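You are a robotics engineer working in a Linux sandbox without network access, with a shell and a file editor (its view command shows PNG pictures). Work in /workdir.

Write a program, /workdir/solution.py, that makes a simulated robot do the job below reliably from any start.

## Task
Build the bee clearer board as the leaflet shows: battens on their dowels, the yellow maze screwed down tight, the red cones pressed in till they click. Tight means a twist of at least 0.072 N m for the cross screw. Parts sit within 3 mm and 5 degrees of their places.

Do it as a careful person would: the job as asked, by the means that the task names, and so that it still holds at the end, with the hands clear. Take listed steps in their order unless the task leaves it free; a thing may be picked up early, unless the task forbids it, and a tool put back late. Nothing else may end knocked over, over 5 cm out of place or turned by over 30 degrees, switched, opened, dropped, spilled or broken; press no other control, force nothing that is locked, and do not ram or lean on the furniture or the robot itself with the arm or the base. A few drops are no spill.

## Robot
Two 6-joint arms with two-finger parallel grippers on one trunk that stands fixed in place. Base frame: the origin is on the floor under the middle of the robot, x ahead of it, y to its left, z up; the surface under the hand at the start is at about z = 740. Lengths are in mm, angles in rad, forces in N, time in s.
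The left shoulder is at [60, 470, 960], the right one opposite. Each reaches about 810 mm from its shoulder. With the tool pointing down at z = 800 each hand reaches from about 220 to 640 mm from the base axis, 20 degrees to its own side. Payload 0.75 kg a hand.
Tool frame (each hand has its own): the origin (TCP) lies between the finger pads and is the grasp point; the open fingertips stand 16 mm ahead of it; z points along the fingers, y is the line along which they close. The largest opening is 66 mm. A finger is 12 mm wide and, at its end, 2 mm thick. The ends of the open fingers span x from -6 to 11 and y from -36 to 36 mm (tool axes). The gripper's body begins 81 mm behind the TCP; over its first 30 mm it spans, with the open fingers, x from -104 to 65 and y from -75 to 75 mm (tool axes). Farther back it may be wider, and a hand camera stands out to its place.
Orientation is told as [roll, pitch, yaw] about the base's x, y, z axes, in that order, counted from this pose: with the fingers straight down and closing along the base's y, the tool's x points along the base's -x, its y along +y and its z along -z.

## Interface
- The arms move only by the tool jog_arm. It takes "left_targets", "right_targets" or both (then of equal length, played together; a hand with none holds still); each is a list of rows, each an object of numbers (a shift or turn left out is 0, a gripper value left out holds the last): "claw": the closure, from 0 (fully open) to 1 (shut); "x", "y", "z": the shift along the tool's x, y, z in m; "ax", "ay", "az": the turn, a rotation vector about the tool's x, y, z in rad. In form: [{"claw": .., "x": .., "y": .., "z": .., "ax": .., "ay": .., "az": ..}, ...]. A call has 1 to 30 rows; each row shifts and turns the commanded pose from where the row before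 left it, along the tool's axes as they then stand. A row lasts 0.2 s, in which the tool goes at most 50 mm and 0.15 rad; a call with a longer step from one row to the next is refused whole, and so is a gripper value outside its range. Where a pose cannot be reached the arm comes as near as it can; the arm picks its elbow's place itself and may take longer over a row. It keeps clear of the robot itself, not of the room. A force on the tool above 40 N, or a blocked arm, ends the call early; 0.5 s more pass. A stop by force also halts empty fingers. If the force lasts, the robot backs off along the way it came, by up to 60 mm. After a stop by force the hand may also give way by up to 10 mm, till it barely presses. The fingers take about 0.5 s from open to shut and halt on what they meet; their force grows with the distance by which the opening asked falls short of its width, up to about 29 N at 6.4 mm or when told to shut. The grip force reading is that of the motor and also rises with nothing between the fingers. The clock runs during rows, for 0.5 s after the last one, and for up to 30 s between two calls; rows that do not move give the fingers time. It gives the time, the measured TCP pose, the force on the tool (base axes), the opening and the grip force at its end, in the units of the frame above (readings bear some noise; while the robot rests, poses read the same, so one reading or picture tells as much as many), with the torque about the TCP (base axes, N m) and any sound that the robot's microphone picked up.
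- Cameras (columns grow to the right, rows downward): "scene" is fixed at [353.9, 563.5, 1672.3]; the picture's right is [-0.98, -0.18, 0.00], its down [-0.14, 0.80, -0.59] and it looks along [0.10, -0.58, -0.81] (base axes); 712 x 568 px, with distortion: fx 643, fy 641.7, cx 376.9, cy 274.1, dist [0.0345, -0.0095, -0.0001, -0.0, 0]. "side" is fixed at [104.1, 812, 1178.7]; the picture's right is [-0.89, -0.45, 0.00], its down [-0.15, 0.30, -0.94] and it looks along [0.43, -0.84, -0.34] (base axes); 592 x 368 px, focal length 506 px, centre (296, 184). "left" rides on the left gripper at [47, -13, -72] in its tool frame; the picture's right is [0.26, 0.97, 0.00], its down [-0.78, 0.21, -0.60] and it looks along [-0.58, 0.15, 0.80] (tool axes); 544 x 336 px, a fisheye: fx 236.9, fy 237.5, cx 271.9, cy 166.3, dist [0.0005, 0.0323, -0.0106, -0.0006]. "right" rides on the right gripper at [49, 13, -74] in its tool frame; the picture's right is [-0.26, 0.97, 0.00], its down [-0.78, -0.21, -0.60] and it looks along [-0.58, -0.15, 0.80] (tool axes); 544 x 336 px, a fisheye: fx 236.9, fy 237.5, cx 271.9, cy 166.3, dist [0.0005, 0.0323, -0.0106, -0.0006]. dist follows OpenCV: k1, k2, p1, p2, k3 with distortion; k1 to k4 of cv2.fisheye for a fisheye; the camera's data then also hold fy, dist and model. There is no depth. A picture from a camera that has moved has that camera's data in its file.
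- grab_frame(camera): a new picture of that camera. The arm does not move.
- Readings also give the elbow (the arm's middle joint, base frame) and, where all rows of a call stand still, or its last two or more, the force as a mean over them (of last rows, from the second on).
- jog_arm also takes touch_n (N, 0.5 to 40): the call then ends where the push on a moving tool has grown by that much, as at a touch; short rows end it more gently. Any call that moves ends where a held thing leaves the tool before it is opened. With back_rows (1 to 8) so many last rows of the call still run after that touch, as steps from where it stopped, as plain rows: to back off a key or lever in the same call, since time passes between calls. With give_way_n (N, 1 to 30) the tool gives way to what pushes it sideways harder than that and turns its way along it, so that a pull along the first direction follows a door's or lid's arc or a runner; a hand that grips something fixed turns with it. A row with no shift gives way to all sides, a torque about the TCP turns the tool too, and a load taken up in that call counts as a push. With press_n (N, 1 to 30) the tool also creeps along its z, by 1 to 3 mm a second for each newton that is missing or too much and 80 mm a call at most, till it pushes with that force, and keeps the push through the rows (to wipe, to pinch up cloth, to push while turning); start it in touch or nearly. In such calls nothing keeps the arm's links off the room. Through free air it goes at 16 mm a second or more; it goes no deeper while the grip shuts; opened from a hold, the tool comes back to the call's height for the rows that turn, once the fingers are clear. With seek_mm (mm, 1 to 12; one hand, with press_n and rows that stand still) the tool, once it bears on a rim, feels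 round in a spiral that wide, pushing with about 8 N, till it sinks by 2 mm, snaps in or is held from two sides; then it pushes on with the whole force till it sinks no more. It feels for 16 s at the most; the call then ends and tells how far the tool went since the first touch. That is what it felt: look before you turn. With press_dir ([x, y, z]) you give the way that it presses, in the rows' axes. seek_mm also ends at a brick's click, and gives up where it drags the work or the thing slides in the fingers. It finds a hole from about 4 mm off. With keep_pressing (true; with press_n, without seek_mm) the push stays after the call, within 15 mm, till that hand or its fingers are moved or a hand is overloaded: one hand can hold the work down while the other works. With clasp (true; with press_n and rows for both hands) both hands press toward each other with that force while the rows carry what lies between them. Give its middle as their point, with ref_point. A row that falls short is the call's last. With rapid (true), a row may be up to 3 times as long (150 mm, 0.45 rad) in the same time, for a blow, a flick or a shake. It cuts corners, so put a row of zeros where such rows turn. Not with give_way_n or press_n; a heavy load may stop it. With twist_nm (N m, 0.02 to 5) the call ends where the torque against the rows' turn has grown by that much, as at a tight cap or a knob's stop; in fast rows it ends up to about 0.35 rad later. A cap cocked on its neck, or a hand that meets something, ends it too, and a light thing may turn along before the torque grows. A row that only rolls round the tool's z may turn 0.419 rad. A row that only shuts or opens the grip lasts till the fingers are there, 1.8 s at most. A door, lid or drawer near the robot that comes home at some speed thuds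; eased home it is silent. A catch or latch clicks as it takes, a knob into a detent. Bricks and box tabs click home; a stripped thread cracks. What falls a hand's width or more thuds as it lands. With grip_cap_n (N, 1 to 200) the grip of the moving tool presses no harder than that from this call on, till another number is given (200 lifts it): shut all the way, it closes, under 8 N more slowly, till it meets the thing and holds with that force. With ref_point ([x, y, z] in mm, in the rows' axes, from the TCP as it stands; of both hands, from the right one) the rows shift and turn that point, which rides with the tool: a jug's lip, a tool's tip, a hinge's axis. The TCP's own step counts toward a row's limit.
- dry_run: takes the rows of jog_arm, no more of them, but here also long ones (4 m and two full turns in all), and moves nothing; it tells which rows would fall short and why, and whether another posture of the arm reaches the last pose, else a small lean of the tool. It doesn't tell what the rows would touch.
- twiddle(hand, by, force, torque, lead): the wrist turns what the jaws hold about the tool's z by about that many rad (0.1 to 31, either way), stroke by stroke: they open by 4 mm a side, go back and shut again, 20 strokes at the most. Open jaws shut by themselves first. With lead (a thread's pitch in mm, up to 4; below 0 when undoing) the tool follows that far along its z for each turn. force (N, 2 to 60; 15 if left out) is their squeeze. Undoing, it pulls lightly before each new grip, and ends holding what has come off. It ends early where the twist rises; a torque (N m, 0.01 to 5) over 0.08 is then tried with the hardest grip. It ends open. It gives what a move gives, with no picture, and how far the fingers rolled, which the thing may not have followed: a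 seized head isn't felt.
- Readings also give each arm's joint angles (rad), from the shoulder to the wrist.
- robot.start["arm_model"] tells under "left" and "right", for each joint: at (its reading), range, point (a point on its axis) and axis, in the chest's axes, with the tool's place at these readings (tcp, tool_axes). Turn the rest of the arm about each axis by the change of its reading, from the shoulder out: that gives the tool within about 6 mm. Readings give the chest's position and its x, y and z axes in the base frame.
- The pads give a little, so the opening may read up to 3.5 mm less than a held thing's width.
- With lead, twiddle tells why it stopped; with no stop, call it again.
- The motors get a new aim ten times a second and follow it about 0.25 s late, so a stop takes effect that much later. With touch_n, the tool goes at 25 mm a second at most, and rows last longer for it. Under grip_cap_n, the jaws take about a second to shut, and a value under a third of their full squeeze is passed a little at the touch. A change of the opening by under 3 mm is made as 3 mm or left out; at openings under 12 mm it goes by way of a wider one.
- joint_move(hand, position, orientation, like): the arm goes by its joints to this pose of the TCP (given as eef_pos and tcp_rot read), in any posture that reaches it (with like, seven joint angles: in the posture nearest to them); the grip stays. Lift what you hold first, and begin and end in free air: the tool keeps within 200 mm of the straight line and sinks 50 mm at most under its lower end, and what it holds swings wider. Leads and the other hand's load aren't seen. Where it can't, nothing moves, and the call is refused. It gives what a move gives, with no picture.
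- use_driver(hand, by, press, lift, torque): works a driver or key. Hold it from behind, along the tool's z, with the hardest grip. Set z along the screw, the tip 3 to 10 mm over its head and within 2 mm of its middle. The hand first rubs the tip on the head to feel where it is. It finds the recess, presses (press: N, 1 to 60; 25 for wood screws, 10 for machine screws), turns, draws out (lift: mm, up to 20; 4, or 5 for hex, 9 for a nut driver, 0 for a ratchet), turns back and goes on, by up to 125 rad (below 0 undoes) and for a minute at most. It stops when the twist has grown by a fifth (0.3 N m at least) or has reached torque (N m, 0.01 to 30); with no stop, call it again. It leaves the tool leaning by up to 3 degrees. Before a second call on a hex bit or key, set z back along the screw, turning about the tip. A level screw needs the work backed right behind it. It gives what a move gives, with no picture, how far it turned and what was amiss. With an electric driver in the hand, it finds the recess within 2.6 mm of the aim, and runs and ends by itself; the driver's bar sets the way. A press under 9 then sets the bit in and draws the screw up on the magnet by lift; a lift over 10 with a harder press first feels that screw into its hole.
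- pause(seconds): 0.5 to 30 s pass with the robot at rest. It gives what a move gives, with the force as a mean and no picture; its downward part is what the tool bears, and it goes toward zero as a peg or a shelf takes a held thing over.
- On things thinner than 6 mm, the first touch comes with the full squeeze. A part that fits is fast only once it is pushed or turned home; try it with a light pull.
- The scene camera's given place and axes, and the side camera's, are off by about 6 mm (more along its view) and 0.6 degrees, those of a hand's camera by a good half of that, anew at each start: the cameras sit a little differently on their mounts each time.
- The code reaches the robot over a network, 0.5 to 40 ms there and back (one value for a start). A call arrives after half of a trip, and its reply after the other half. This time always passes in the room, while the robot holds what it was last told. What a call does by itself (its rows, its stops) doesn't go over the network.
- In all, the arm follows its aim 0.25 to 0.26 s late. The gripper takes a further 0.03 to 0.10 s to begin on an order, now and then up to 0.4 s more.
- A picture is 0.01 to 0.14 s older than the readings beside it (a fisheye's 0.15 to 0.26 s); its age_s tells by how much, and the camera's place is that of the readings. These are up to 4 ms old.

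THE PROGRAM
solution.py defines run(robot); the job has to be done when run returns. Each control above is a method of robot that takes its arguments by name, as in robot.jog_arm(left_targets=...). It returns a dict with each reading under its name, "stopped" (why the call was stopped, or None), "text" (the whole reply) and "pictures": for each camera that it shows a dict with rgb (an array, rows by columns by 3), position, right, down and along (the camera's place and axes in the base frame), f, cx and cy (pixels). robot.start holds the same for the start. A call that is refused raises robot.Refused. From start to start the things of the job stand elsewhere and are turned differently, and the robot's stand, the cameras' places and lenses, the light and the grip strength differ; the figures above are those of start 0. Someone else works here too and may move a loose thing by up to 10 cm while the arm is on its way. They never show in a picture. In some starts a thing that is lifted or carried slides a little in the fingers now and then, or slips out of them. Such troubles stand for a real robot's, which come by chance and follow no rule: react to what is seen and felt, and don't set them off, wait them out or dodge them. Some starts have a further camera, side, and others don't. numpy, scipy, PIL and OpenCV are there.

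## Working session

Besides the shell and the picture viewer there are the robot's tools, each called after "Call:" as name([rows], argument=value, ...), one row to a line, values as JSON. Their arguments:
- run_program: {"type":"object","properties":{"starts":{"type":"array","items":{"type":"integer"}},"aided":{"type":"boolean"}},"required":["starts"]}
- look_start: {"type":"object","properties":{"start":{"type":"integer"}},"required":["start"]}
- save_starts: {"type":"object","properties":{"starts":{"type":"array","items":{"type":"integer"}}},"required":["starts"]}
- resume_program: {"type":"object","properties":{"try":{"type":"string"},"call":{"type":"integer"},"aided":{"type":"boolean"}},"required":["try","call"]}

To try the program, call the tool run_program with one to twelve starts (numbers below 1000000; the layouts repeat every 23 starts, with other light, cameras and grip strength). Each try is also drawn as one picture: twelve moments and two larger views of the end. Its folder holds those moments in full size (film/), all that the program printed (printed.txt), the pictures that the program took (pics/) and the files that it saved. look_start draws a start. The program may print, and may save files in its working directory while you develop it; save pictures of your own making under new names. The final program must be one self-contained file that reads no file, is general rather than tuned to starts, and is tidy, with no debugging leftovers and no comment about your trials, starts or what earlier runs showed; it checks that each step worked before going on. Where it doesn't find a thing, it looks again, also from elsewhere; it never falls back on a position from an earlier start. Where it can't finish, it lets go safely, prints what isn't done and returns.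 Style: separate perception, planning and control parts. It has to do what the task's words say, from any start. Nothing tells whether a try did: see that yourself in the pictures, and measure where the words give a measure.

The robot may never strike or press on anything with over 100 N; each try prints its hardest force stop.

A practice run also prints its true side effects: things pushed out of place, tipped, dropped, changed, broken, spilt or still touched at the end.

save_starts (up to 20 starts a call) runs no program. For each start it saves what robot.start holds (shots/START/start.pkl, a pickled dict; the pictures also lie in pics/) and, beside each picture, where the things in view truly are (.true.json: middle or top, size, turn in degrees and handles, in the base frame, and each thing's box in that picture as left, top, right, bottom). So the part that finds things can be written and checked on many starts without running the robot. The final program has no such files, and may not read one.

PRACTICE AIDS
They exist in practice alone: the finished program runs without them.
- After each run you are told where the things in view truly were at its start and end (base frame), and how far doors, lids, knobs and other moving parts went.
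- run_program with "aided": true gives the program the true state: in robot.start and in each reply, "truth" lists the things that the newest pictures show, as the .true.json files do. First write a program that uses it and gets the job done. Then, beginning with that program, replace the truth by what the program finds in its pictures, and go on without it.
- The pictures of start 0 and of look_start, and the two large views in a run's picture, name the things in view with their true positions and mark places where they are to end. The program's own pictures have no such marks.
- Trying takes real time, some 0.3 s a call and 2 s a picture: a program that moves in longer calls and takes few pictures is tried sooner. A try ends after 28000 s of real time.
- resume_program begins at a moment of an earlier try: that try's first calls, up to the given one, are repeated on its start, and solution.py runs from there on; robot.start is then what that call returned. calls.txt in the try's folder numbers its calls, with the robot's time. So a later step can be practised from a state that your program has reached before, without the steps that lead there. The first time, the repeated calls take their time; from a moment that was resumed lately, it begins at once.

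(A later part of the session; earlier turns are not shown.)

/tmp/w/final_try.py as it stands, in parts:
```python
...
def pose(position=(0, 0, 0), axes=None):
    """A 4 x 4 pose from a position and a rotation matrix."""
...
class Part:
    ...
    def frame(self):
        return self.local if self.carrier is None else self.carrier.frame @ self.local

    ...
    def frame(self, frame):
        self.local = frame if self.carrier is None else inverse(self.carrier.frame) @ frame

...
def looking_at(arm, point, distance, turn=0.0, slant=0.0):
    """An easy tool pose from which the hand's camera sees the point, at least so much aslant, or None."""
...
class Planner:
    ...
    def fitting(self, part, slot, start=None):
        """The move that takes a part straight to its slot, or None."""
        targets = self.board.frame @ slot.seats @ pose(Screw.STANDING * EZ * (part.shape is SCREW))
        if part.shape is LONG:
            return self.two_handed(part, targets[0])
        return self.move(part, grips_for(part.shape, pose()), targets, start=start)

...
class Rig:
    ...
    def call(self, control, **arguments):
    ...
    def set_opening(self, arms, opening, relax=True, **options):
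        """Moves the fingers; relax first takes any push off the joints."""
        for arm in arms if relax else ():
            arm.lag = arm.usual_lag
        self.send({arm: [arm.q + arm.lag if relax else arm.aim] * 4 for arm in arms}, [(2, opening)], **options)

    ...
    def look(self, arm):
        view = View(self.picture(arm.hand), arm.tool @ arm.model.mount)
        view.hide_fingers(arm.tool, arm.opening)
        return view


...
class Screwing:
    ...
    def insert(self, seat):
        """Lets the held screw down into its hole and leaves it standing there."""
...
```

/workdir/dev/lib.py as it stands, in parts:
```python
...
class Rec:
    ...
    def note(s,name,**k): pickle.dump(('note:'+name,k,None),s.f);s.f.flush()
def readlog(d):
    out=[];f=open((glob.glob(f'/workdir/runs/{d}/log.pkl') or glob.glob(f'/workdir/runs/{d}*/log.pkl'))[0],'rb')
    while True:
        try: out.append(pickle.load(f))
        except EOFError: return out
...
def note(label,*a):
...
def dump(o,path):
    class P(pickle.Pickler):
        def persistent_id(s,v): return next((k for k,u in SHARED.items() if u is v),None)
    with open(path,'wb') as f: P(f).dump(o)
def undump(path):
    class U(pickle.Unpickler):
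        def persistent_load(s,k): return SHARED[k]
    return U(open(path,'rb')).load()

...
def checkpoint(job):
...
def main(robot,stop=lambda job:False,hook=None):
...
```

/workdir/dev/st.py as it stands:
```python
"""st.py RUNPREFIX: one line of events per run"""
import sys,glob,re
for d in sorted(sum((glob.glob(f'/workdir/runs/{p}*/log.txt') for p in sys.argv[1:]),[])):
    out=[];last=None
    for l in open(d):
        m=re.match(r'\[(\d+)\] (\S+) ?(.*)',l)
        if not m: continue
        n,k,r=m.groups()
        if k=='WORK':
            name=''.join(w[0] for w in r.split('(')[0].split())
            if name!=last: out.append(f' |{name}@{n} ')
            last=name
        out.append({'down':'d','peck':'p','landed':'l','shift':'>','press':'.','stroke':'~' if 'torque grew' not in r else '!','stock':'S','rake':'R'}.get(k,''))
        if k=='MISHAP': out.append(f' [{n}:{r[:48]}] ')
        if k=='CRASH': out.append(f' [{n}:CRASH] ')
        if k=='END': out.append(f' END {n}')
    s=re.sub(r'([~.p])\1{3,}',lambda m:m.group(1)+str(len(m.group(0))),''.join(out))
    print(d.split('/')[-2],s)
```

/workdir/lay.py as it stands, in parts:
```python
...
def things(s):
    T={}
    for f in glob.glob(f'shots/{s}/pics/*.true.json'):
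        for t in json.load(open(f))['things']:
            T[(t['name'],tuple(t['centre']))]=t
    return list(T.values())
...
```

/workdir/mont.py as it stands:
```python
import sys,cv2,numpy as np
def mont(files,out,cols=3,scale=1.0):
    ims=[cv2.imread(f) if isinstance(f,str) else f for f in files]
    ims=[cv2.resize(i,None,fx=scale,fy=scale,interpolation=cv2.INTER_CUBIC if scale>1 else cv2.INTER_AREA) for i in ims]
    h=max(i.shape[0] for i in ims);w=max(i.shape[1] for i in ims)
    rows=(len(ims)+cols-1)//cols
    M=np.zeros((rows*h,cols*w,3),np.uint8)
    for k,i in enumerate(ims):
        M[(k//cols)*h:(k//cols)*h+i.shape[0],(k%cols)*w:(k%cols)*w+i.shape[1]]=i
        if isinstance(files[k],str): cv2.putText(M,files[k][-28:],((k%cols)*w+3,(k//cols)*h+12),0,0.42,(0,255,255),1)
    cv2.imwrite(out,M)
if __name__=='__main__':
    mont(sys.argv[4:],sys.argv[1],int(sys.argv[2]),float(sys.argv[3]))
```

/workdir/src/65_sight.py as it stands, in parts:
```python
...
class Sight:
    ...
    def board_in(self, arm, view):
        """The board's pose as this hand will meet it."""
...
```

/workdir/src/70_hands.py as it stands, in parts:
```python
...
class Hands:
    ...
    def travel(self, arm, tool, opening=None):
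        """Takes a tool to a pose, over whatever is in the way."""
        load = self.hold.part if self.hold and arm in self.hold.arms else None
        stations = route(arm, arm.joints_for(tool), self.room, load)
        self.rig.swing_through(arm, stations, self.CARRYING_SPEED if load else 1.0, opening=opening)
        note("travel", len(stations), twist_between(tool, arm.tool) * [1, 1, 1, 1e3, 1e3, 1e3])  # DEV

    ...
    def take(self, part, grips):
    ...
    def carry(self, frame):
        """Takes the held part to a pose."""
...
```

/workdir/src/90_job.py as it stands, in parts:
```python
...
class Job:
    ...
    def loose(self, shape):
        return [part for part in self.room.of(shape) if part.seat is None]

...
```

```bash
cd /workdir; python dev/st.py 074 | cut -c1-400; grep -n "" runs/074_start174/log.txt | sed -n '/WORK left screw/,$p' | cut -d: -f2- | cut -c1-200 | head -24; ls runs/074_start174/ck
```

```text
074_start133 S |nlb@46 pd>> |flb@134 pdpd |lsb@174 l |rsb@203 > [205:the short batten is not seen where it was] SRS>l |m@315 pdpdpd |rs@367 p4dd |ls@412 pdd~~~!~~~!~!!~15!~7 |c1@724 >> |c2@756 pd.. |c4@780 >> |c1@808 > |c4@821 pd.. |c1@846 >pd... |c3@887 >pd... END 938
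074_start143 S |nlb@46 pd> |flb@122 pd |lsb@155 l |rsb@187 >ll |m@242 pd |rs@268 ppdd |ls@293 pdd~7!!!!!!!!!!!!!~!~15!~7 |c2@692 >>pd... |c1@753 >pd. |c3@791 >> |c4@819 pd.. |c3@844 >pd END 890
074_start149 S |nlb@50 pd> |flb@122 pd |lsb@158 l |rsb@192 >l |m@240 pd |rs@262 pdd |ls@296 pppdd~8!~12!~~~!~7 |c4@582 >pdpdpdpd.. |c2@646 > |c3@664 >> |c2@697 pd.. |c3@724 pd.. |c1@749 >pd.. END 796
074_start161 S |nlb@50 pd> |flb@116 pd |lsb@153 l |rsb@182 >l |m@231 pdpd |rs@259 pppdd |ls@301 pppdd~9!~15!~7 |c1@627 > |c2@642 pd.. |c3@668 > |c4@684 pdpd... |c1@717 >>pd... |c3@774 >>pd... END 839
074_start169 S |nlb@46 pdpd>> |flb@141 pdpd |lsb@184 l |rsb@214 >l |m@259 pd |rs@288 pdd |ls@313 ppdd~4!!~5!~11!!~~!!~7 |c2@672 >>pd.. |c1@727 >>pd.. |c3@778 > |c4@796 >pdpd.. |c3@842 >>pd.. END 905
074_start174 S |nlb@47 pd>> |flb@123 pd |lsb@158 l |rsb@189 >l |m@234 pd |rs@260 pdd |ls@285  [295:stopped in row 4 (right hand): the held thing le] S [325:no screw is to be found] S [353:no screw is to be found] S [381:no screw is to be found] S [428:no screw is to be found] S [456:no screw is to be found] S [484:no screw is to be found]  END 486
074_start176 S |nlb@46 pd>> |flb@132 pd |lsb@164 l |rsb@196 >l |m@244 pd |rs@270 pdd |ls@290 p12dd~!~6!!!!!!!~15!~7 |c1@780 >pd.. |c2@818 >pdpd.. |c3@872 > |c4@887 pd... |c3@911 >>pd... END 974
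074_start192 S |nlb@47 pd>> |flb@129 pd |lsb@167  [170:the short batten is not seen where it was] Sl |rsb@228 >l |m@271 pdpdpdpdpdpdpdpd |rs@362 pdd |ls@383 p7dd~8!~15!~7 |c2@718 >pd.. |c1@756 >>pd.. |c3@808 > |c4@827 >pdpd.. |c3@875 >>pd.. END 939
074_start200 S |nlb@47 pd> |flb@111 pd |lsb@143 l |rsb@171 >l |m@220 RSpd |rs@277 pdd |ls@300 pdd~9!~13!~12 |c3@613 > |c4@634 >pd... |c2@670 > |c1@687 >>pd.. |c2@737 >pd.. |c3@783 >>pd... END 856
074_start213 S |nlb@46 pd>> |flb@126 pdpd |lsb@173 l |rsb@203 >l |m@249 pdpdpd |rs@297 pdd |ls@321 pdd~8!~15!~7 |c1@606 >pd... |c3@651 >pd |c2@687 >>pd. |c4@737 >>pd. END 803
[285] WORK left screw (670.1 -504.5 759.8)
[285] fit right 0.80 15.94
[286] travel 1 (-3.5 2.8 -5.2 20.5 10.2 2.7)
[287] screw block #94 0.94 74 w0.73 (-1.4 2.7 0.5 1.6 0.9 2.8)
[293] reached (-3.6 0.4 -4.1 2.9 7.0 -3.1)
[294] shut 7.80 32.90
[295] MISHAP stopped in row 4 (right hand): the held thing left the tool; the commanded pose is now the measured one
[298] CK t=501 cpu=60 wall=706
[299] travel 1 (-1.0 -0.8 2.3 -4.6 -30.0 -3.0)
[300] travel 1 (-1.6 0.2 -0.9 3.7 -7.2 -7.2)
[301] board #95 0.92 201 w0.88 (0.3 -0.8 0.3 -0.5 -0.9 3.4)
[302] travel 1 (-1.7 -0.9 -2.3 3.0 3.2 1.7)
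[303] board #96 0.91 238 w0.89 (0.3 0.3 0.8 -2.9 3.1 0.9)
[304] travel 1 (-0.1 -1.1 2.1 -2.9 -8.6 3.0)
[305] board #97 0.94 266 w0.93 (0.1 0.3 0.5 0.1 -2.1 2.2)
[306] travel 1 (1.0 0.2 4.5 -14.1 -7.6 -4.1)
[307] board #98 0.93 103 w0.87 (-0.6 -0.1 -0.1 0.0 0.5 -0.7)
[308] travel 1 (-2.3 1.2 -5.9 4.2 14.7 4.2)
[309] board #99 0.59 61 w0.54 (0.2 -0.0 0.4 -0.4 -0.4 0.2)
[310] travel 1 (-1.1 0.6 -5.5 1.9 14.9 0.4)
[311] board #100 0.98 83 w0.86 (-0.9 0.1 0.4 -0.2 0.5 -1.3)
[312] travel 1 (1.5 0.5 3.4 -8.6 -12.6 -0.2)
[313] travel 1 (-0.4 -0.0 0.9 -5.8 -9.6 0.5)
[314] board #101 0.92 142 w0.91 (-0.9 -0.8 0.4 -1.1 -2.0 -0.9)
0.ck
109.ck
123.ck
158.ck
189.ck
201.ck
234.ck
260.ck
285.ck
298.ck
325.ck
327.ck
353.ck
355.ck
381.ck
383.ck
428.ck
430.ck
456.ck
458.ck
47.ck
484.ck
486.ck
78.ck
91.ck
```

```bash
cd /workdir && cat src/60_control.py; sed -n 1,150p src/50_plan.py
```

```text
# ======================================================================================
# Control: moving the soft arms
# ======================================================================================

class Arm:
    """One arm's readings, its last command, and how far its joints lag behind a command.

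    Friction leaves each joint some play round the middle of its lag. A command therefore leads
    the wanted angle by that middle, and by the play in the direction of travel.
    """

    PLAY = np.array([0.0052, 0.0128, 0.006, 0.002, 0.0015, 0.0055])
    STIFFNESS = np.array([300, 300, 200, 45, 45, 20]) * 1000.0
    LEAST_STEP = np.array([0.003, 0.003, 0.003, 0.0008, 0.0008, 0.003])

    def __init__(self, hand, start):
        self.hand = hand
        self.kinematics = Kinematics(start["arm_model"][hand], np.array(start["chest position"]))
        self.model, self.shoulder = ArmModel(self.kinematics), self.kinematics.shoulder
        self.read(start)
        self.rest_here()

    def rest_here(self):
        """Notes that the command is the measured pose, as it is at first and after a stop."""
        self.aim, self.lag, self.usual_lag = self.q, np.zeros(6), np.zeros(6)

    def read(self, reply):
        weights = np.array([10, 10, 10, 3000, 3000, 3000])
        q = self.kinematics.joints(reply[self.hand + "_joint angles"])
        miss = weights * twist_between(self.kinematics.forward(q), told_tool_pose(reply, self.hand))
        jacobian = weights[:, None] * self.kinematics.jacobian(q)
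        self.q = q + np.linalg.solve(jacobian.T @ jacobian + 3000 ** 2 * np.eye(6), jacobian.T @ miss)
        self.opening = reply[self.hand + "_gripper_width"]
        self.force = np.array(reply[self.hand + "_force"])

    @property
    def tool(self):
        return self.model.tool(self.q)

    frame = tool                            # as the carrier of a part

    def commands_for(self, path):
        """The aims that make the joints follow a path, and their last directions of travel."""
        aims, heading, turning_point = [], np.zeros(6), self.q
        for q in path:
            moves = np.abs(q - turning_point) > 0.0007
            heading = np.where(moves, np.sign(q - turning_point), heading)
            turning_point = np.where(moves, q, turning_point)
            aims.append(q + self.lag + heading * self.PLAY)
        return aims, heading

    def rows_for(self, aims):
        """The rows that take the command through these aims."""
        poses = [self.kinematics.forward(aim) for aim in [self.aim] + aims]
        steps = [inverse(a) @ b for a, b in zip(poses, poses[1:])]
        return [{name: float(value) for name, value in zip(("x", "y", "z", "ax", "ay", "az"), row)}
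                for row in np.round([np.r_[step[:3, 3] / 1000, rotvec(step[:3, :3])] for step in steps], 10)]

    def learn_lag(self, before, heading):
        """Learns from a move through free air that began at the angles before."""
        moved, far = (self.q - before) * heading > 0.0004, np.abs(self.q - before).max() > 0.1
        lag = self.aim - self.q - heading * self.PLAY
        self.lag = self.lag + np.abs(heading) * np.where(moved & ~far, 0.5, 0.7) * (lag - self.lag)
        self.usual_lag = self.usual_lag + moved * (0.5 if far else 0.2) * (lag - self.usual_lag)

    def pressing(self, q, force):
        """The angles to ask for, so that the tool stays at q and pushes with this force."""
        return q + self.kinematics.jacobian(q)[:3].T @ force / self.STIFFNESS

    def misses(self, goal, points):
        """How far points that ride on the tool are from where the goal has them."""
        return apply(goal, points) - apply(self.tool, points)

    def correction(self, goal, points):
        """The angles that mend a small miss; its last part is left to the finer wrist."""
        tool = self.tool
        weights = np.vstack([np.diag([1, 1, 0.6]) @ carried(tool[:3, 3], point)[:3] / np.sqrt(len(points))
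                             for point in apply(tool, points)] + [np.eye(6)[3:] * [[50], [50], [100]]])
        miss = weights @ twist_between(tool, goal)
        jacobian = weights @ self.kinematics.jacobian(self.q + self.model.errors[:6])
        used = np.ones(6, bool)
        for least in (self.LEAST_STEP * [1, 1, 1, 0, 0, 0], self.LEAST_STEP, None):
            step, part = np.zeros(6), jacobian[:, used]
            step[used] = np.linalg.solve(part.T @ part + 30 * np.eye(used.sum()), part.T @ miss)
            if least is not None:
                used &= np.abs(step) >= least
        return self.q + step

    def joints_for(self, tool):
        q = self.model.joints_for(tool)
        if q is None:
            raise Mishap(f"the {self.hand} arm cannot reach {tool[:3, 3].round()}")
        return q


class Mishap(Exception):
    """A step went otherwise than planned; it may be tried again."""


class Rig:
    """Moves the arms, alone or together, and takes their pictures."""

    ROW_SHIFT, ROW_TURN, ROWS = 36.0, 0.11, 30

    def __init__(self, robot):
        self.robot = robot
        self.arms = {hand: Arm(hand, robot.start) for hand in HANDS}
        self.fixed_cameras = [camera for camera in robot.start["pictures"] if camera not in HANDS]
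        self.reply, self.clicked = robot.start, False

    def call(self, control, **arguments):
        try:
            self.reply = getattr(self.robot, control)(**arguments)
        except self.robot.Refused as refusal:
            raise Mishap(f"a move was refused: {refusal}") from refusal
        for arm in self.arms.values():
            arm.read(self.reply)
        self.clicked |= bool(re.search("heard: .*(snap|click)", self.reply["text"]))
        for sound in re.findall("heard: .*", self.reply["text"]): note("HEARD", sound)  # DEV
        return self.reply

    def send(self, aims, openings=(), **options):
        """Leads commands through aims; openings are pairs (row, mm). Returns why that was stopped, or None."""
        for first in range(0, len(next(iter(aims.values()))), self.ROWS):
            chunks = {arm: own[first:first + self.ROWS] for arm, own in aims.items()}
            targets = {arm.hand + "_targets": arm.rows_for(chunk) for arm, chunk in chunks.items()}
            for rows, (index, opening) in itertools.product(targets.values(), openings):
                if first <= index < first + self.ROWS:
                    rows[index - first]["claw"] = 1 - opening / Fingers.WIDEST
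            reply = self.call("jog_arm", **targets, **options)
            stopped = reply["stopped"] or "".join(re.findall(".*out of reach.*", reply["text"]))
            for arm, chunk in chunks.items():
                arm.aim = chunk[-1]
                if stopped:
                    arm.rest_here()
            if stopped:
                return stopped
        return None

    def follow(self, paths, free=True, opening=None, **options):
        """Leads arms along joint paths of equal length; free says that nothing is in the way."""
        before, headings, aims = {arm: arm.q for arm in paths}, {}, {}
        for arm, path in paths.items():
            aims[arm], headings[arm] = arm.commands_for(path)
        lead_in = int(np.ceil(max(
            self._rows_needed([arm.kinematics.forward(q) for q in (arm.aim, own[0])]) / 1.2
            for arm, own in aims.items())))
        aims = {arm: list(np.linspace(arm.aim, own[0], lead_in + 1)[1:-1]) + own + own[-1:]
                for arm, own in aims.items()}
        stopped = self.send(aims, [] if opening is None else [(0, opening)], **options)
        if stopped:
            raise Mishap(stopped)
        for arm in paths if free else ():
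            arm.learn_lag(before[arm], headings[arm])

    def _fractions(self, length, speed):
        """Eased fractions of a way that is so many full rows long."""
        count = int(np.ceil(length / speed)) + (2 if length > 0.15 else 0)
        steps = np.minimum(np.minimum(np.arange(count) + 0.5, np.arange(count)[::-1] + 0.5), 2.0)
        return np.cumsum(steps) / steps.sum() if count else np.ones(1)

    def _rows_needed(self, poses):
        twists = np.array([twist_between(a, b) for a, b in zip(poses, poses[1:])])
        return len(twists) * max(norm(twists[:, :3]).max() / self.ROW_SHIFT,
                                 norm(twists[:, 3:]).max() / self.ROW_TURN)

    def _joint_paths(self, legs, speed):
        """Paths of equal length for legs (from, to) of each arm."""
        length = max(max(self._rows_needed([arm.kinematics.forward(q) for q in np.linspace(*leg, 9)]),
                         np.abs(leg[1] - leg[0]).max() / 0.2) for arm, leg in legs.items())
        fractions = self._fractions(length, speed)
        return {arm: [a + f * (b - a) for f in fractions] for arm, (a, b) in legs.items()}

    def swing(self, goals, speed=1.0, **options):
        """Moves arms by their joints to the given angles."""
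        self.follow(self._joint_paths({arm: (arm.q, goal) for arm, goal in goals.items()}, speed), **options)

    def swing_through(self, arm, stations, speed=1.0, **options):
        legs = zip([arm.q] + stations, stations)
        self.follow({arm: [q for leg in legs for q in self._joint_paths({arm: leg}, speed)[arm]]}, **options)

    def glide(self, goals, speed=1.0, **options):
        """Moves tools in straight lines to the given poses; two of them keep their distance."""
        length = max(self._rows_needed([arm.tool, goal]) for arm, goal in goals.items())
        start, end = (np.mean([tool[:3, 3] for tool in tools], 0)
                      for tools in ([arm.tool for arm in goals], goals.values()))
        paths = {}
        for arm, goal in goals.items():
            tool = arm.tool
            turn = twist_between(tool, goal)[3:]
            lever, last_lever = tool[:3, 3] - start, rot(-turn) @ (goal[:3, 3] - end)
            paths[arm] = [arm.joints_for(pose(
                start + f * (end - start) + rot(f * turn) @ (lever + f * (last_lever - lever)),
                rot(f * turn) @ tool[:3, :3])) for f in self._fractions(length, speed)]
        self.follow(paths, **options)

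    def trace(self, arm, tools, rows_each=3):
        """Leads a tool that touches something through a few poses that lie close together."""
        stations = [arm.joints_for(tool) for tool in tools]
        legs = zip([arm.q] + stations, stations)
        self.follow({arm: [q for leg in legs for q in np.linspace(*leg, rows_each + 1)[1:]]}, free=False)

    def settle(self, goals, across=0.7, height=1.2, points=None, tries=6):
        """Mends what is left of a move until points on the tools are at their goals."""
        points = points or dict.fromkeys(goals, [Fingers.TIP * EZ])
        for _ in range(tries):
            misses = {arm: arm.misses(goal, points[arm]) for arm, goal in goals.items()}
            off = [arm for arm, miss in misses.items()
                   if norm(miss[:, :2]).max() > across or abs(miss[:, 2].mean()) > height]
            if not off:
                return
            self.swing({arm: arm.correction(goals[arm], points[arm]) for arm in off})

    def set_opening(self, arms, opening, relax=True, **options):
        """Moves the fingers; relax first takes any push off the joints."""
        for arm in arms if relax else ():
            arm.lag = arm.usual_lag
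        self.send({arm: [arm.q + arm.lag if relax else arm.aim] * 4 for arm in arms}, [(2, opening)], **options)

    def picture(self, camera):
        return self.robot.grab_frame(camera=camera)["pictures"][camera]

    def look(self, arm):
        view = View(self.picture(arm.hand), arm.tool @ arm.model.mount)
        view.hide_fingers(arm.tool, arm.opening)
        return view
# ======================================================================================
# Planning: free room and reach
# ======================================================================================

def box_points(low, high, step):
    """Points on a box's faces."""
    axes = [np.linspace(a, b, int(np.ceil((b - a) / step)) + 1) for a, b in zip(low, high)]
    points = np.stack(np.meshgrid(*axes), -1).reshape(-1, 3)
    return points[(np.isclose(points, low) | np.isclose(points, high)).any(1)]


@functools.cache
def outline_points(shape):
    return np.concatenate([box_points(low, high, 12) for low, high in shape.blocks])


@functools.cache
def hand_points(opening):
    """Points on the hand in the tool's axes, and the room that each of them wants to spare."""
    fingers = np.concatenate(Fingers(opening).hulls(12)[:2] + Fingers(opening).hulls(2)[2:])
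    body = np.concatenate([box_points((-32, -75, -111), (32, 75, -81), 18),
                           box_points((-104, -26, -140), (-32, 26, -81), 18),
                           box_points((32, -28, -96), (65, 28, -60), 15),
                           box_points((-40, -40, -240), (40, 40, -111), 40)])
    return np.concatenate([fingers, body]), np.r_[np.zeros(len(fingers)), np.full(len(body), 6.0)]


class Room:
    """The table top and all that stands on it or next to it."""

    WALL_GAP = 20.0

    def __init__(self):
        self.things = []
        self.front, self.right = 0.0, -1000.0       # the table's edges
        self.trunk = Part(Lump(((-400, -700, 0), (188, 700, 838))), pose())

    def of(self, shape):
        return [thing for thing in self.things if thing.shape is shape]

    @staticmethod
    def distances(points, things):
        """How far each point is from the nearest of the things, up to 60; below 0 inside one."""
        gaps = np.full(len(points), 60.0)
        for thing in things:
            local, blocks = apply(inverse(thing.frame), points), thing.shape.blocks
            near = np.all((local > blocks[:, 0].min(0) - 60) & (local < blocks[:, 1].max(0) + 60), 1)
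            if near.any():
                beyond = np.maximum(blocks[:, None, 0] - local[near], local[near] - blocks[:, None, 1])
                distances = norm(np.maximum(beyond, 0)) + np.minimum(beyond.max(-1), 0)
                gaps[near] = np.minimum(gaps[near], distances.min(0))
        return gaps

    def gaps(self, points, ignore=()):
        """How far each point is from the nearest thing or the wall, the table aside."""
        things = [thing for thing in self.things + [self.trunk] if thing not in ignore]
        return np.minimum(self.distances(points, things), points[:, 1] - (self.right - self.WALL_GAP))

    def hand_gap(self, tool, opening, ignore=()):
        points, spare = hand_points(round(opening))
        points = apply(tool, points)
        return (np.minimum(self.gaps(points, ignore), points[:, 2] - TABLE) - spare).min()

    def crowding(self, tool, opening, ignore):
        """The cost of the hand's nearness to things; a light brush is allowed."""
        gap = self.hand_gap(tool, opening, ignore)
        if gap < -3:
            return np.inf
        beside = self.hand_gap(raised(tool, 4), opening, ignore) if gap < 6 else gap
        return max(2.5 - gap, 0) ** 2 / 2 + max(6 - beside, 0) ** 2 / 12

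    def on_table(self, points, margin):
        return np.all(points[..., :2] > (self.front + margin, self.right + margin), -1)


class FreeRoom:
    """How much room there is for a part round each point of the table and of the board's top."""

    CELL = 6.0
    MARKS = np.array([(x, y, 14) for x, y in Board.CONE_HOLES + [(0, 0)]]
                     + [(x, y, 3) for x, y, _ in BOARD.dowels + BOARD.pegs])

    def __init__(self, room, board, part, reserved=()):
        self.corner = np.array([room.front, room.right])
        axes = [np.arange(low, high, self.CELL) for low, high in zip(self.corner, (720, 560))]
        self.points = np.stack(np.meshgrid(*axes, [TABLE], indexing="ij"), -1)[:, :, 0].copy()
        points = self.points.reshape(-1, 3)
        local = apply(inverse(board.frame), points)[:, :2]
        beyond = np.abs(local) - Board.HALF
        outside = norm(np.maximum(beyond, 0)) + np.minimum(beyond.max(1), 0)
        points[outside < 0, 2] += Board.THICK
        others = [thing for thing in room.things if thing not in (part, board)] + list(reserved)
        self.gaps = np.min([np.abs(outside), room.distances(points + 3 * EZ, others),
                            (points[:, :2] - self.corner - (15, 45)).min(1),
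                            (norm(local[:, None] - self.MARKS[:, :2]) - self.MARKS[:, 2]).min(1)],
                           0).reshape(self.points.shape[:2])

    def spots(self, radius):
        return self.points[::3, ::3][self.gaps[::3, ::3] > radius]

    def beds(self, shape):
        """Poses in which a part could lie with room for the fingers round it."""
        if shape is CONE:
            return np.array([lying_cone(spot, heading) for spot in self.spots(38) for heading in circle(12)])
        length, width, _ = shape.blocks[:, 1].max(0)
        spots, beds = self.spots(width + 14), []
        for yaw in circle(24):
            middle_line = spots[:, None] + np.linspace(-1, 1, 13)[:, None] * (length - width / 2) * rot_z(yaw)[:, 0]
            cells = np.moveaxis((middle_line[..., :2] - self.corner) / self.CELL, -1, 0)
            gaps = ndimage.map_coordinates(self.gaps, cells, order=1).min(1)
            beds += [pose(spot, rot_z(yaw)) for spot in spots[gaps > 24]]
        return np.array(beds)


def strain(arm, tools):
    """How ill tool poses suit an arm; infinite for those out of its reach."""
    q, span = arm.model.postures(tools)
    swivel, bend, roll = np.abs(q[..., 3]), q[..., 4], np.abs(q[..., 5])
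    excess = np.stack([(span - 553) / 20, (290 - span) / 30, (q[..., 1] - 1.07) / 0.05, (0.6 - bend) / 0.17,
                       (bend - 1.7) / 0.17, (swivel - 0.4) / 0.8, (roll - 2.2) / 0.28], -1)
    return np.where(excess.max(-1) > 2.15, np.inf, np.square(np.maximum(excess, 0)).sum(-1))


def looking_at(arm, point, distance, turn=0.0, slant=0.0):
    """An easy tool pose from which the hand's camera sees the point, at least so much aslant, or None."""
    outward, sight = rot_z(heading_of(point - arm.shoulder)), unit(np.array([-0.45, 0, 0.9]))
    axes = np.array([outward @ rot_y(-lean) @ rot_z(turn) @ DOWN for lean in deg(np.arange(-20, 50, 5))])
    tools = np.array([pose(point - own @ ((48, 0, -74) + distance * sight), own) for own in axes])
    costs = strain(arm, tools) + 4 * (1 + tools[:, 2, 2])
    costs[(tools[:, 2, 3] < TABLE + 70) | (axes[:, 2] @ sight < -np.cos(slant))] = np.inf
    return tools[costs.argmin()] if np.isfinite(costs.min()) else None


def route(arm, goal, room, load):
    """Joint angles that lead to the goal, with the shoulder lifted on the way as far as is needed."""
    ignore = [] if load is None else [load]

    def gap(q):
        tool = arm.model.tool(q)
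        hand = room.hand_gap(tool, arm.opening, ignore)
        if load is None:
            return hand
        points = apply(tool @ load.local, outline_points(load.shape))
        return min(hand, room.gaps(points, ignore).min(), points[:, 2].min() - TABLE)

    steps = 3 + int(np.abs(goal - arm.q) @ (600, 600, 500, 200, 200, 150) / 35)
    wanted = min(15, gap(arm.q) - 2, gap(goal) - 2) if steps < 6 else 15
    best = (-np.inf, None)
    for lift in (0, 0.03, 0.06, 0.1, 0.15, 0.22, 0.3):
        ends = np.array([arm.q, goal]) - lift * np.eye(6)[1]
```

```bash
cd /workdir && cat > /tmp/a.py <<'E'
import sys;sys.path.insert(0,'/workdir/dev')
from lib import *
L=[e for e in readlog('074_start174') if not e[0].startswith('note')]
for n in range(286,299):
    name,k,r=L[n]
    if 'right_eef_pos' in r: print(n,name,np.array(r['right_eef_pos']),np.array(r['right_force']),r['right_gripper_width'],(r.get('stopped') or '')[:40],re.findall('heard: .*',r['text']))
ims=[(n,L[n][2]['pictures'][L[n][1]['camera']]['rgb']) for n in range(286,326) if L[n][0]=='grab_frame' and L[n][1]['camera']=='right']
print([n for n,_ in ims])
ims=[i[:,:,::-1] for _,i in ims]
cv2.imwrite('v/a.png',np.vstack([np.hstack([ims[0],ims[-1]]),np.hstack([ims[-2],ims[-3]])]))
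E
python /tmp/a.py; grep -h "reached" -B3 runs/07[4]*/log.txt runs/06[467]*/log.txt | grep -A3 "screw block" | grep reached | awk '{gsub(/[()]/,"");d=sqrt($3*$3+$4*$4); if (d>1.2||$5<-1.2||$5>1.2) print}'
```

```text
286 jog_arm [ 663.4 -503.3  809.5] [-3.5  0.8  0.3] 20.0  []
288 jog_arm [ 665.6 -502.1  783.7] [-0.3 -0.6  1.1] 20.0  []
289 jog_arm [ 664.1 -504.3  775.3] [-7.  -0.1  1. ] 20.0  []
290 jog_arm [ 666.  -504.2  775.7] [ 1.4  0.5 -0.9] 20.0  []
291 jog_arm [ 664.9 -504.2  775.5] [-4.4  1.4  0.6] 20.0  []
292 jog_arm [ 666.5 -503.1  777.7] [-3.7  0.4  0.5] 20.0  []
293 jog_arm [ 669.1 -504.3  781. ] [-1.9  0.6  0.2] 20.0  []
294 jog_arm [ 669.3 -504.3  781. ] [-0.9 -0.5 -0.6] 7.8  []
295 jog_arm [ 670.2 -504.1  810.7] [-0.3  0.1  0.8] 0.0 stopped in row 4 (right hand): the held  []
296 jog_arm [ 670.2 -504.1  810.7] [0.1 0.2 1.1] 0.0  []
297 jog_arm [ 670.2 -503.9  810.7] [-0.8  0.3  0.6] 14.0  []
298 jog_arm [ 669.3 -503.5  850.9] [ 0.4  0.3 -3.5] 14.0  []
[287, 314, 316, 318, 320, 322, 324]
[271] reached -0.2 0.1 -1.3 -0.3 2.9 0.1
[310] reached -0.0 -0.1 1.6 1.8 -0.1 -1.5
[268] reached 1.7 -0.0 1.2 2.9 -7.5 1.4
[293] reached -3.6 0.4 -4.1 2.9 7.0 -3.1
[317] reached -0.0 -0.7 -1.3 -4.9 -0.0 0.5
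[261] reached -2.0 -0.3 -2.6 4.4 10.2 -6.9
[242] reached -0.3 -0.3 -1.7 1.5 1.0 1.5
[280] reached 1.5 0.1 3.8 7.5 -3.4 1.8
[288] reached -0.6 1.2 -1.2 4.7 2.9 -3.5
[283] reached -0.3 0.0 1.6 2.5 3.0 5.7
[361] reached -2.3 0.7 -1.6 7.2 9.7 1.5
```

View /workdir/v/a.png

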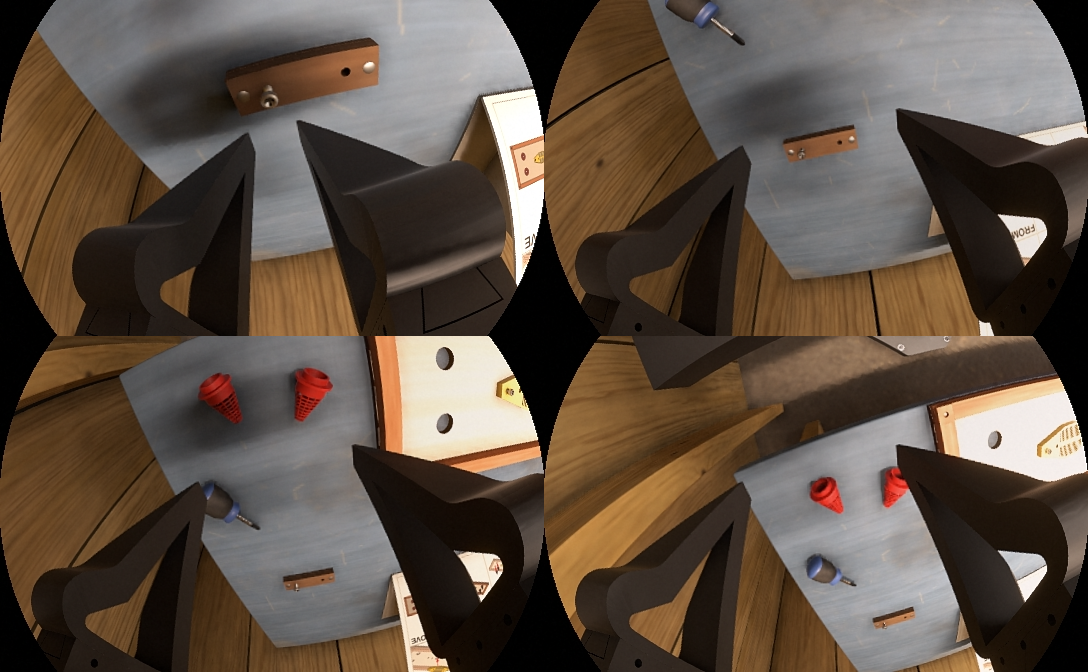

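```bash
cd /workdir && sed -n 1,135p src/20_shapes.py; cat dev/ed.py
```

```text
# ======================================================================================
# The parts' shapes
# ======================================================================================
# A shape gives the edges that an eye sees as rows of (point, span, outward direction, tone) in
# its own axes, and blocks that tell what it hides.
# A tone weighs red, green and blue so that the part is higher than what lies outside the edge.

TABLE = 740.0
PALE = np.array([0.35, 0.25, 0.4])
DARK = -PALE
ORANGE = np.array([0.9, -0.35, -0.9])
LIT = np.array([0.9, 0.0, -0.9])
BROWN = np.array([1.0, 0.0, -1.5])
YELLOW = np.array([0.46, 0.46, -1.2])
BRIGHT_YELLOW = np.array([0.5, 0.6, -0.5])
STEEL = np.array([-0.4, -0.45, 0.9])
SHADED_STEEL = np.array([-0.5, -0.5, 0.5])
RED = np.array([0.6, -1.1, 0.0])


def line(start, end, outward, tone, step=3.0, weight=1.0):
    start, end = np.array(start, float), np.array(end, float)
    count = max(int(norm(end - start) / step), 2)
    edges = np.empty((count, 4, 3))
    edges[:, 0] = start + (np.arange(count)[:, None] + 0.5) / count * (end - start)
    edges[:, 1:] = weight * (end - start) / count, outward, tone
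    return edges


def ring(centre, radius, side, tone, count=20, weight=1.0):
    """A level circle: side is 1 round a disc and -1 round a hole."""
    angles = circle(count)
    radial = np.stack([np.cos(angles), np.sin(angles), 0 * angles], 1)
    spans = cross(EZ, radial) * weight * 2 * np.pi * radius / count
    return np.stack([centre + radius * radial, spans, side * radial, np.tile(tone, (count, 1))], 1)


def wall(start, end, bottom, top, eye, tone, step=3.0, brow=None):
    """The edges of an upright face whose outside is on the right of the way from start to end.

    A face that is turned to the eye shows its foot, and also its brow if that has a tone.
    """
    outward = cross(unit(np.array([*end, 0.0]) - (*start, 0)), EZ)
    facing = (eye - (*start, 0)) @ outward > 0
    shown = [(top, tone)] if not facing else [(bottom, tone)] + [(top, brow)] * (brow is not None)
    return np.concatenate([line((*start, z), (*end, z), outward, own, step, 1 / len(shown)) for z, own in shown])


def sides(corners):
    return zip(corners, corners[1:] + corners[:1])


def rectangle(half_length, half_width):
    return [(half_length, -half_width), (half_length, half_width),
            (-half_length, half_width), (-half_length, -half_width)]


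def blocked(eye, points, blocks, margin):
    """Which points are hidden from the eye by blocks that are grown by margin."""
    sight = points - eye
    sight[np.abs(sight) < 1e-9] = 1e-9
    low = (blocks[:, None, 0] - margin - eye) / sight
    high = (blocks[:, None, 1] + margin - eye) / sight
    enter, leave = np.minimum(low, high).max(-1), np.maximum(low, high).min(-1)
    return ((enter < leave) & (enter < 1) & (leave > 0)).any(0)


def moved_edges(frame, edges):
    result = edges.copy()
    result[:, :3] = edges[:, :3] @ frame[:3, :3].T
    result[:, 0] += frame[:3, 3]
    return result


def turned_silhouette(sections, eye, tone, step=2.0, foot=(0, 0, 0)):
    """The silhouette of a turned body, made of sections (z0, radius0, z1, radius1)."""
    eye = eye - foot
    towards, distance = unit(eye * [1, 1, 0]), max(norm(eye[:2]), 1e-6)
    pieces = []
    for z0, r0, z1, r1 in sections:
        slope = (r1 - r0) / (z1 - z0)
        grazing = (r0 + slope * (eye[2] - z0)) / distance
        for side in (1, -1) if abs(grazing) < 1 else ():
            radial = rot_z(side * np.arccos(grazing)) @ towards
            pieces.append(line(r0 * radial + z0 * EZ, r1 * radial + z1 * EZ,
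                               radial - slope * EZ, tone, step))
        for z, radius in ((z0, r0), (z1, r1)):
            rim = ring(z * EZ, radius, 1, tone, int(max(12, 2 * np.pi * radius / step)))
            rim[:, 2] = unit(cross(rim[:, 1], rim[:, 0] - eye))
            centre = (z0 + z1) / 2 * EZ
            rim[:, 2] *= np.sign(np.sum(rim[:, 2] * (rim[:, 0] - centre), 1))[:, None]
            pieces.append(rim)
    edges = np.concatenate(pieces)
    sight = edges[:, 0] + 0.3 * unit(edges[:, 2]) - eye
    rise, clear = np.where(np.abs(sight[:, 2]) < 1e-6, 1e-6, sight[:, 2]), True
    for z0, r0, z1, r1 in sections:
        first, last = np.clip(np.sort([(z0 - eye[2]) / rise, (z1 - eye[2]) / rise], axis=0), 0.5, 1.5)
        along = eye + np.linspace(first, last, 30)[..., None] * sight
        inside = norm(along[..., :2]) < r0 + (r1 - r0) / (z1 - z0) * (along[..., 2] - z0)
        clear &= ~(inside.any(0) & (last > first))
    return moved_edges(pose(foot), edges[clear])


def turned_blocks(sections):
    return np.array([[(-r, -r, z0), (r, r, z1)] for z0, r0, z1, r1 in sections
                     for r in [0.45 * (r0 + r1)]])


class Board:
    """Origin in the middle of the top face, x along the length."""

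    name = "board"
    HALF, THICK = np.array([260.0, 105.0]), 9.0
    DOWEL, DOWEL_HEIGHT = np.array([250.0, 95.0]), 17.0
    PEG, PEG_HEIGHT, INSERT = 42.0, 7.0, 70.0
    CONE_HOLES = [(x, y) for x in (170.0, -170.0) for y in (38.0, -38.0)]

    def __init__(self):
        self.dowels = [np.array([sx * self.DOWEL[0], sy * self.DOWEL[1], 0])
                       for sx in (1, -1) for sy in (1, -1)]
        self.pegs = [side * self.PEG * EX for side in (1, -1)]
        self.flat = np.concatenate(
            [wall(a, b, 0, 0, np.zeros(3), PALE, 4) for a, b in sides(rectangle(*self.HALF))]
            + [ring(np.zeros(3), 14.0, -1, PALE)]
            + [ring(np.array([x, y, 0]), 13.0, -1, PALE) for x, y in self.CONE_HOLES]
            + [ring(side * self.INSERT * EX, 5.0, 1, -EZ, 12) for side in (1, -1)])
        self.blocks = np.array(
            [[(*-self.HALF, -self.THICK), (*self.HALF, 0)]]
            + [[at - (3, 3, 0), at + (3, 3, self.DOWEL_HEIGHT)] for at in self.dowels]
            + [[at - (2.5, 2.5, 0), at + (2.5, 2.5, self.PEG_HEIGHT)] for at in self.pegs])

    def edges(self, eye):
        return self.flat[~blocked(eye, self.flat[:, 0], self.blocks[1:], 0.5)]


"""ed(file, old, new): exact, unique replacement in src"""
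import glob
def ed(n,old,new):
    p=glob.glob(f'/workdir/src/{n}*.py')[0];s=open(p).read()
    assert s.count(old)==1,(p,s.count(old),old[:70])
    open(p,'w').write(s.replace(old,new))
def between(n,a,b,new):
    """replace from the start of a up to (not including) b"""
    p=glob.glob(f'/workdir/src/{n}*.py')[0];s=open(p).read()
    assert s.count(a)==1,(p,s.count(a),a);i=s.index(a);j=len(s) if b is None else s.index(b,i+1)
    open(p,'w').write(s[:i]+new+s[j:])
```

```bash
cd /workdir && cat > solution.py <<'E'
import sys
sys.path.insert(0,'/workdir/dev')
import lib
from lib import *
def hook(job):
    h=job.hands;out=[]
    slots=[s for s in SLOTS if s.shape is SCREW]
    for k,screw in enumerate(job.loose(SCREW)):
        move=job.planner.fitting(screw,slots[1-k])
        h.take(screw,move.grips);(arm,)=move.grips
        f=(0.25,0.8)[k]
        a,b=screw.frame,move.target
        mid=pose(a[:3,3]*(1-f)+f*b[:3,3],(a,b)[k][:3,:3]);mid[2,3]=800
        h.carry(mid);note('drop',screw.frame[:3,3])
        job.rig.set_opening([arm],30);h.hold=None;job.room.things.remove(screw)
        job.rig.call('pause',seconds=2)
        p=mid[:3,3]*(1,1,0)+745*EZ
        for d,t in ((230,0),(170,0.7),(140,-0.6)):
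            tool=looking_at(arm,p,d,t)
            if tool is None: continue
            h.travel(arm,tool,66);v=job.rig.look(arm)
            try: job.sight.board_in(arm,v)
            except Mishap: pass
            note('lying',v);out.append((v,p))
    r=job.rig.robot;job.rig.robot=None;dump((job,out),'drop.ck');job.rig.robot=r
    job.surveyed=False;checkpoint(job)
    return True
def run(robot): lib.main(robot,hook=hook)
E
```

```text
(no output)
```

Call:
resume_program(try="runs/074_start161", call=259)

```text
start 161: the program ran to its end; ended at 486 s after 34 calls; force stops 0; side effects: none; picture: runs/075_start161/film.png
truly, at the start (base frame, mm): clearer board middle [553.0, -136.0, 753.0], turned -91.0 degrees; long batten middle [347.0, -143.0, 749.0], turned -86.0 degrees; short batten middle [579.0, 189.0, 749.0], turned -12.0 degrees; long batten middle [403.0, -122.0, 749.0], turned -91.0 degrees; short batten middle [655.0, 297.0, 749.0], turned -173.0 degrees; escape maze middle [557.0, -447.0, 745.0], turned -1.0 degrees; escape cone middle [334.0, 197.0, 752.0], turned 156.0 degrees; escape cone middle [452.0, 293.0, 752.0], turned 133.0 degrees; escape cone middle [408.0, -451.0, 752.0], turned -42.0 degrees; escape cone middle [350.0, -531.0, 752.0], turned -74.0 degrees; cross screw middle [667.0, -458.0, 754.0], turned -90.0 degrees; cross screw middle [667.0, -502.0, 754.0], turned -90.0 degrees; stubby screwdriver middle [524.0, -548.0, 756.0], turned 31.0 degrees
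truly, at the end (base frame, mm): clearer board middle [404.0, -103.0, 753.0], turned -90.0 degrees; long batten middle [499.0, -103.0, 758.0], turned -90.0 degrees; short batten middle [404.0, 147.0, 758.0], turned 0.0 degrees; long batten middle [308.0, -103.0, 758.0], turned -90.0 degrees; short batten middle [403.0, -353.0, 758.0], turned 0.0 degrees; escape maze middle [404.0, -104.0, 754.0], turned 90.0 degrees; escape cone middle [334.0, 197.0, 752.0], turned 156.0 degrees; escape cone middle [452.0, 293.0, 752.0], turned 133.0 degrees; escape cone middle [408.0, -451.0, 752.0], turned -42.0 degrees; escape cone middle [350.0, -531.0, 752.0], turned -74.0 degrees; cross screw middle [613.0, -382.0, 743.0], turned -74.0 degrees; cross screw middle [460.0, -131.0, 759.0], turned 16.0 degrees; wing nut middle [476.0, 635.0, 862.0], turned -30.0 degrees; scrap tray middle [545.0, 450.0, 751.0], turned -90.0 degrees; roof board middle [505.0, 685.0, 845.0], turned -30.0 degrees; nest board middle [505.0, 685.0, 829.0], turned -30.0 degrees
```

```bash
cd /workdir && grep -v travel runs/075_start161/log.txt | cut -c1-150; python - <<'E'
import sys;sys.path.insert(0,'/workdir/dev')
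from lib import *
job,out=undump('runs/075_start161/drop.ck')
ims=[np.clip(v.rgb,0,255).astype(np.uint8)[:,:,::-1] for v,p in out]
cv2.imwrite('v/a.png',np.vstack([np.hstack(ims[:3]),np.hstack(ims[3:6])]))
E
```

```text
[261] screw block #1 0.99 84 w0.93 (1.7 1.2 1.1 -3.1 -0.1 0.0)
[268] reached (-0.3 0.1 1.3 -1.0 7.2 0.6)
[269] shut 7.90 27.40
[271] drop (604.0 -387.4 800.9)
[275] board #2 1.00 64 w0.84 (0.5 1.2 0.8 1.5 -0.2 2.7)
[275] lying #3
[277] board #4 1.00 54 w0.98 (-0.3 0.3 -0.1 -0.4 -0.1 0.9)
[277] lying #5
[279] screw block #6 0.93 85 w0.68 (1.9 0.5 0.3 -0.7 -0.4 0.3)
[283] reached (0.5 0.5 -0.2 -3.0 0.6 7.6)
[284] shut 7.90 26.70
[286] drop (460.5 -130.6 801.6)
[290] board #7 1.00 387 w0.99 (0.1 -0.5 0.4 3.0 2.1 2.0)
[290] lying #8
[292] board #9 0.99 386 w0.98 (0.4 0.3 0.2 0.3 4.3 -2.2)
[292] lying #10
[293] CK t=486 cpu=3 wall=64
[293] END t=486 cpu=3 wall=64Traceback (most recent call last):
  File "<stdin>", line 5, in <module>
    return _nx.concatenate(arrs, 0, dtype=dtype, casting=casting)
           ~~~~~~~~~~~~~~~^^^^^^^^^^^^^^^^^^^^^^^^^^^^^^^^^^^^^^^
ValueError: all the input array dimensions except for the concatenation axis must match exactly, but along dimension 1, the array at index 0 has size 1632 and the array at index 1 has size 544
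```

View /workdir/v/a.png

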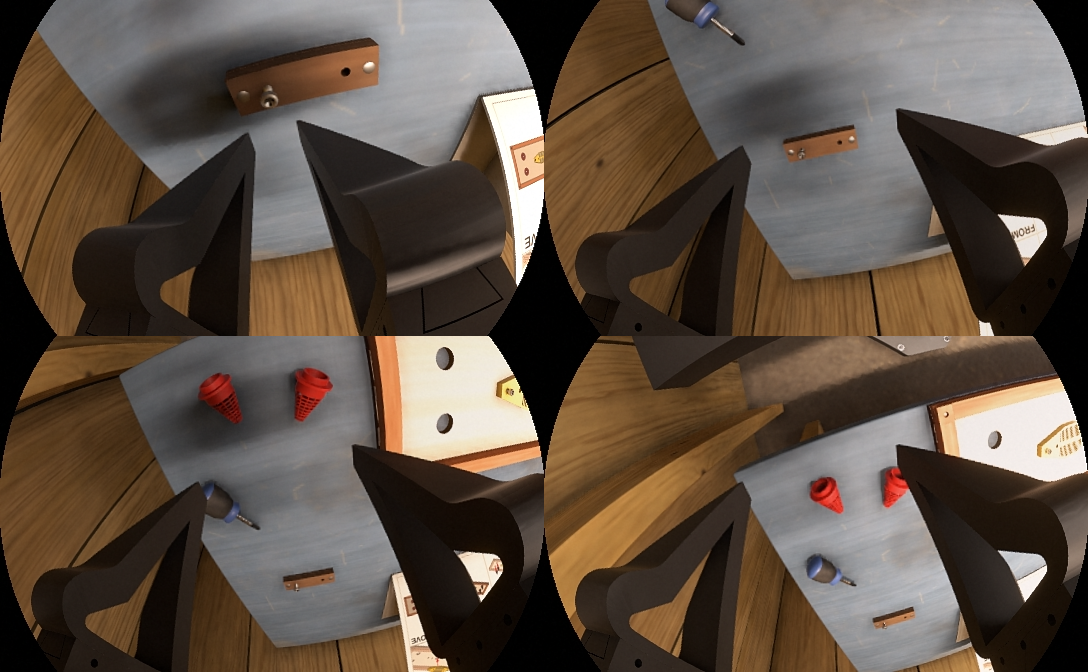

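```bash
cd /workdir && python - <<'E'
import sys;sys.path.insert(0,'/workdir/dev')
from lib import *
job,out=undump('runs/075_start161/drop.ck')
ims=[np.clip(v.rgb,0,255).astype(np.uint8)[:,:,::-1] for v,p in out]
cv2.imwrite('v/a.png',np.vstack([np.hstack(ims[:2]),np.hstack(ims[2:4])]))
E
```

```text
(no output)
```

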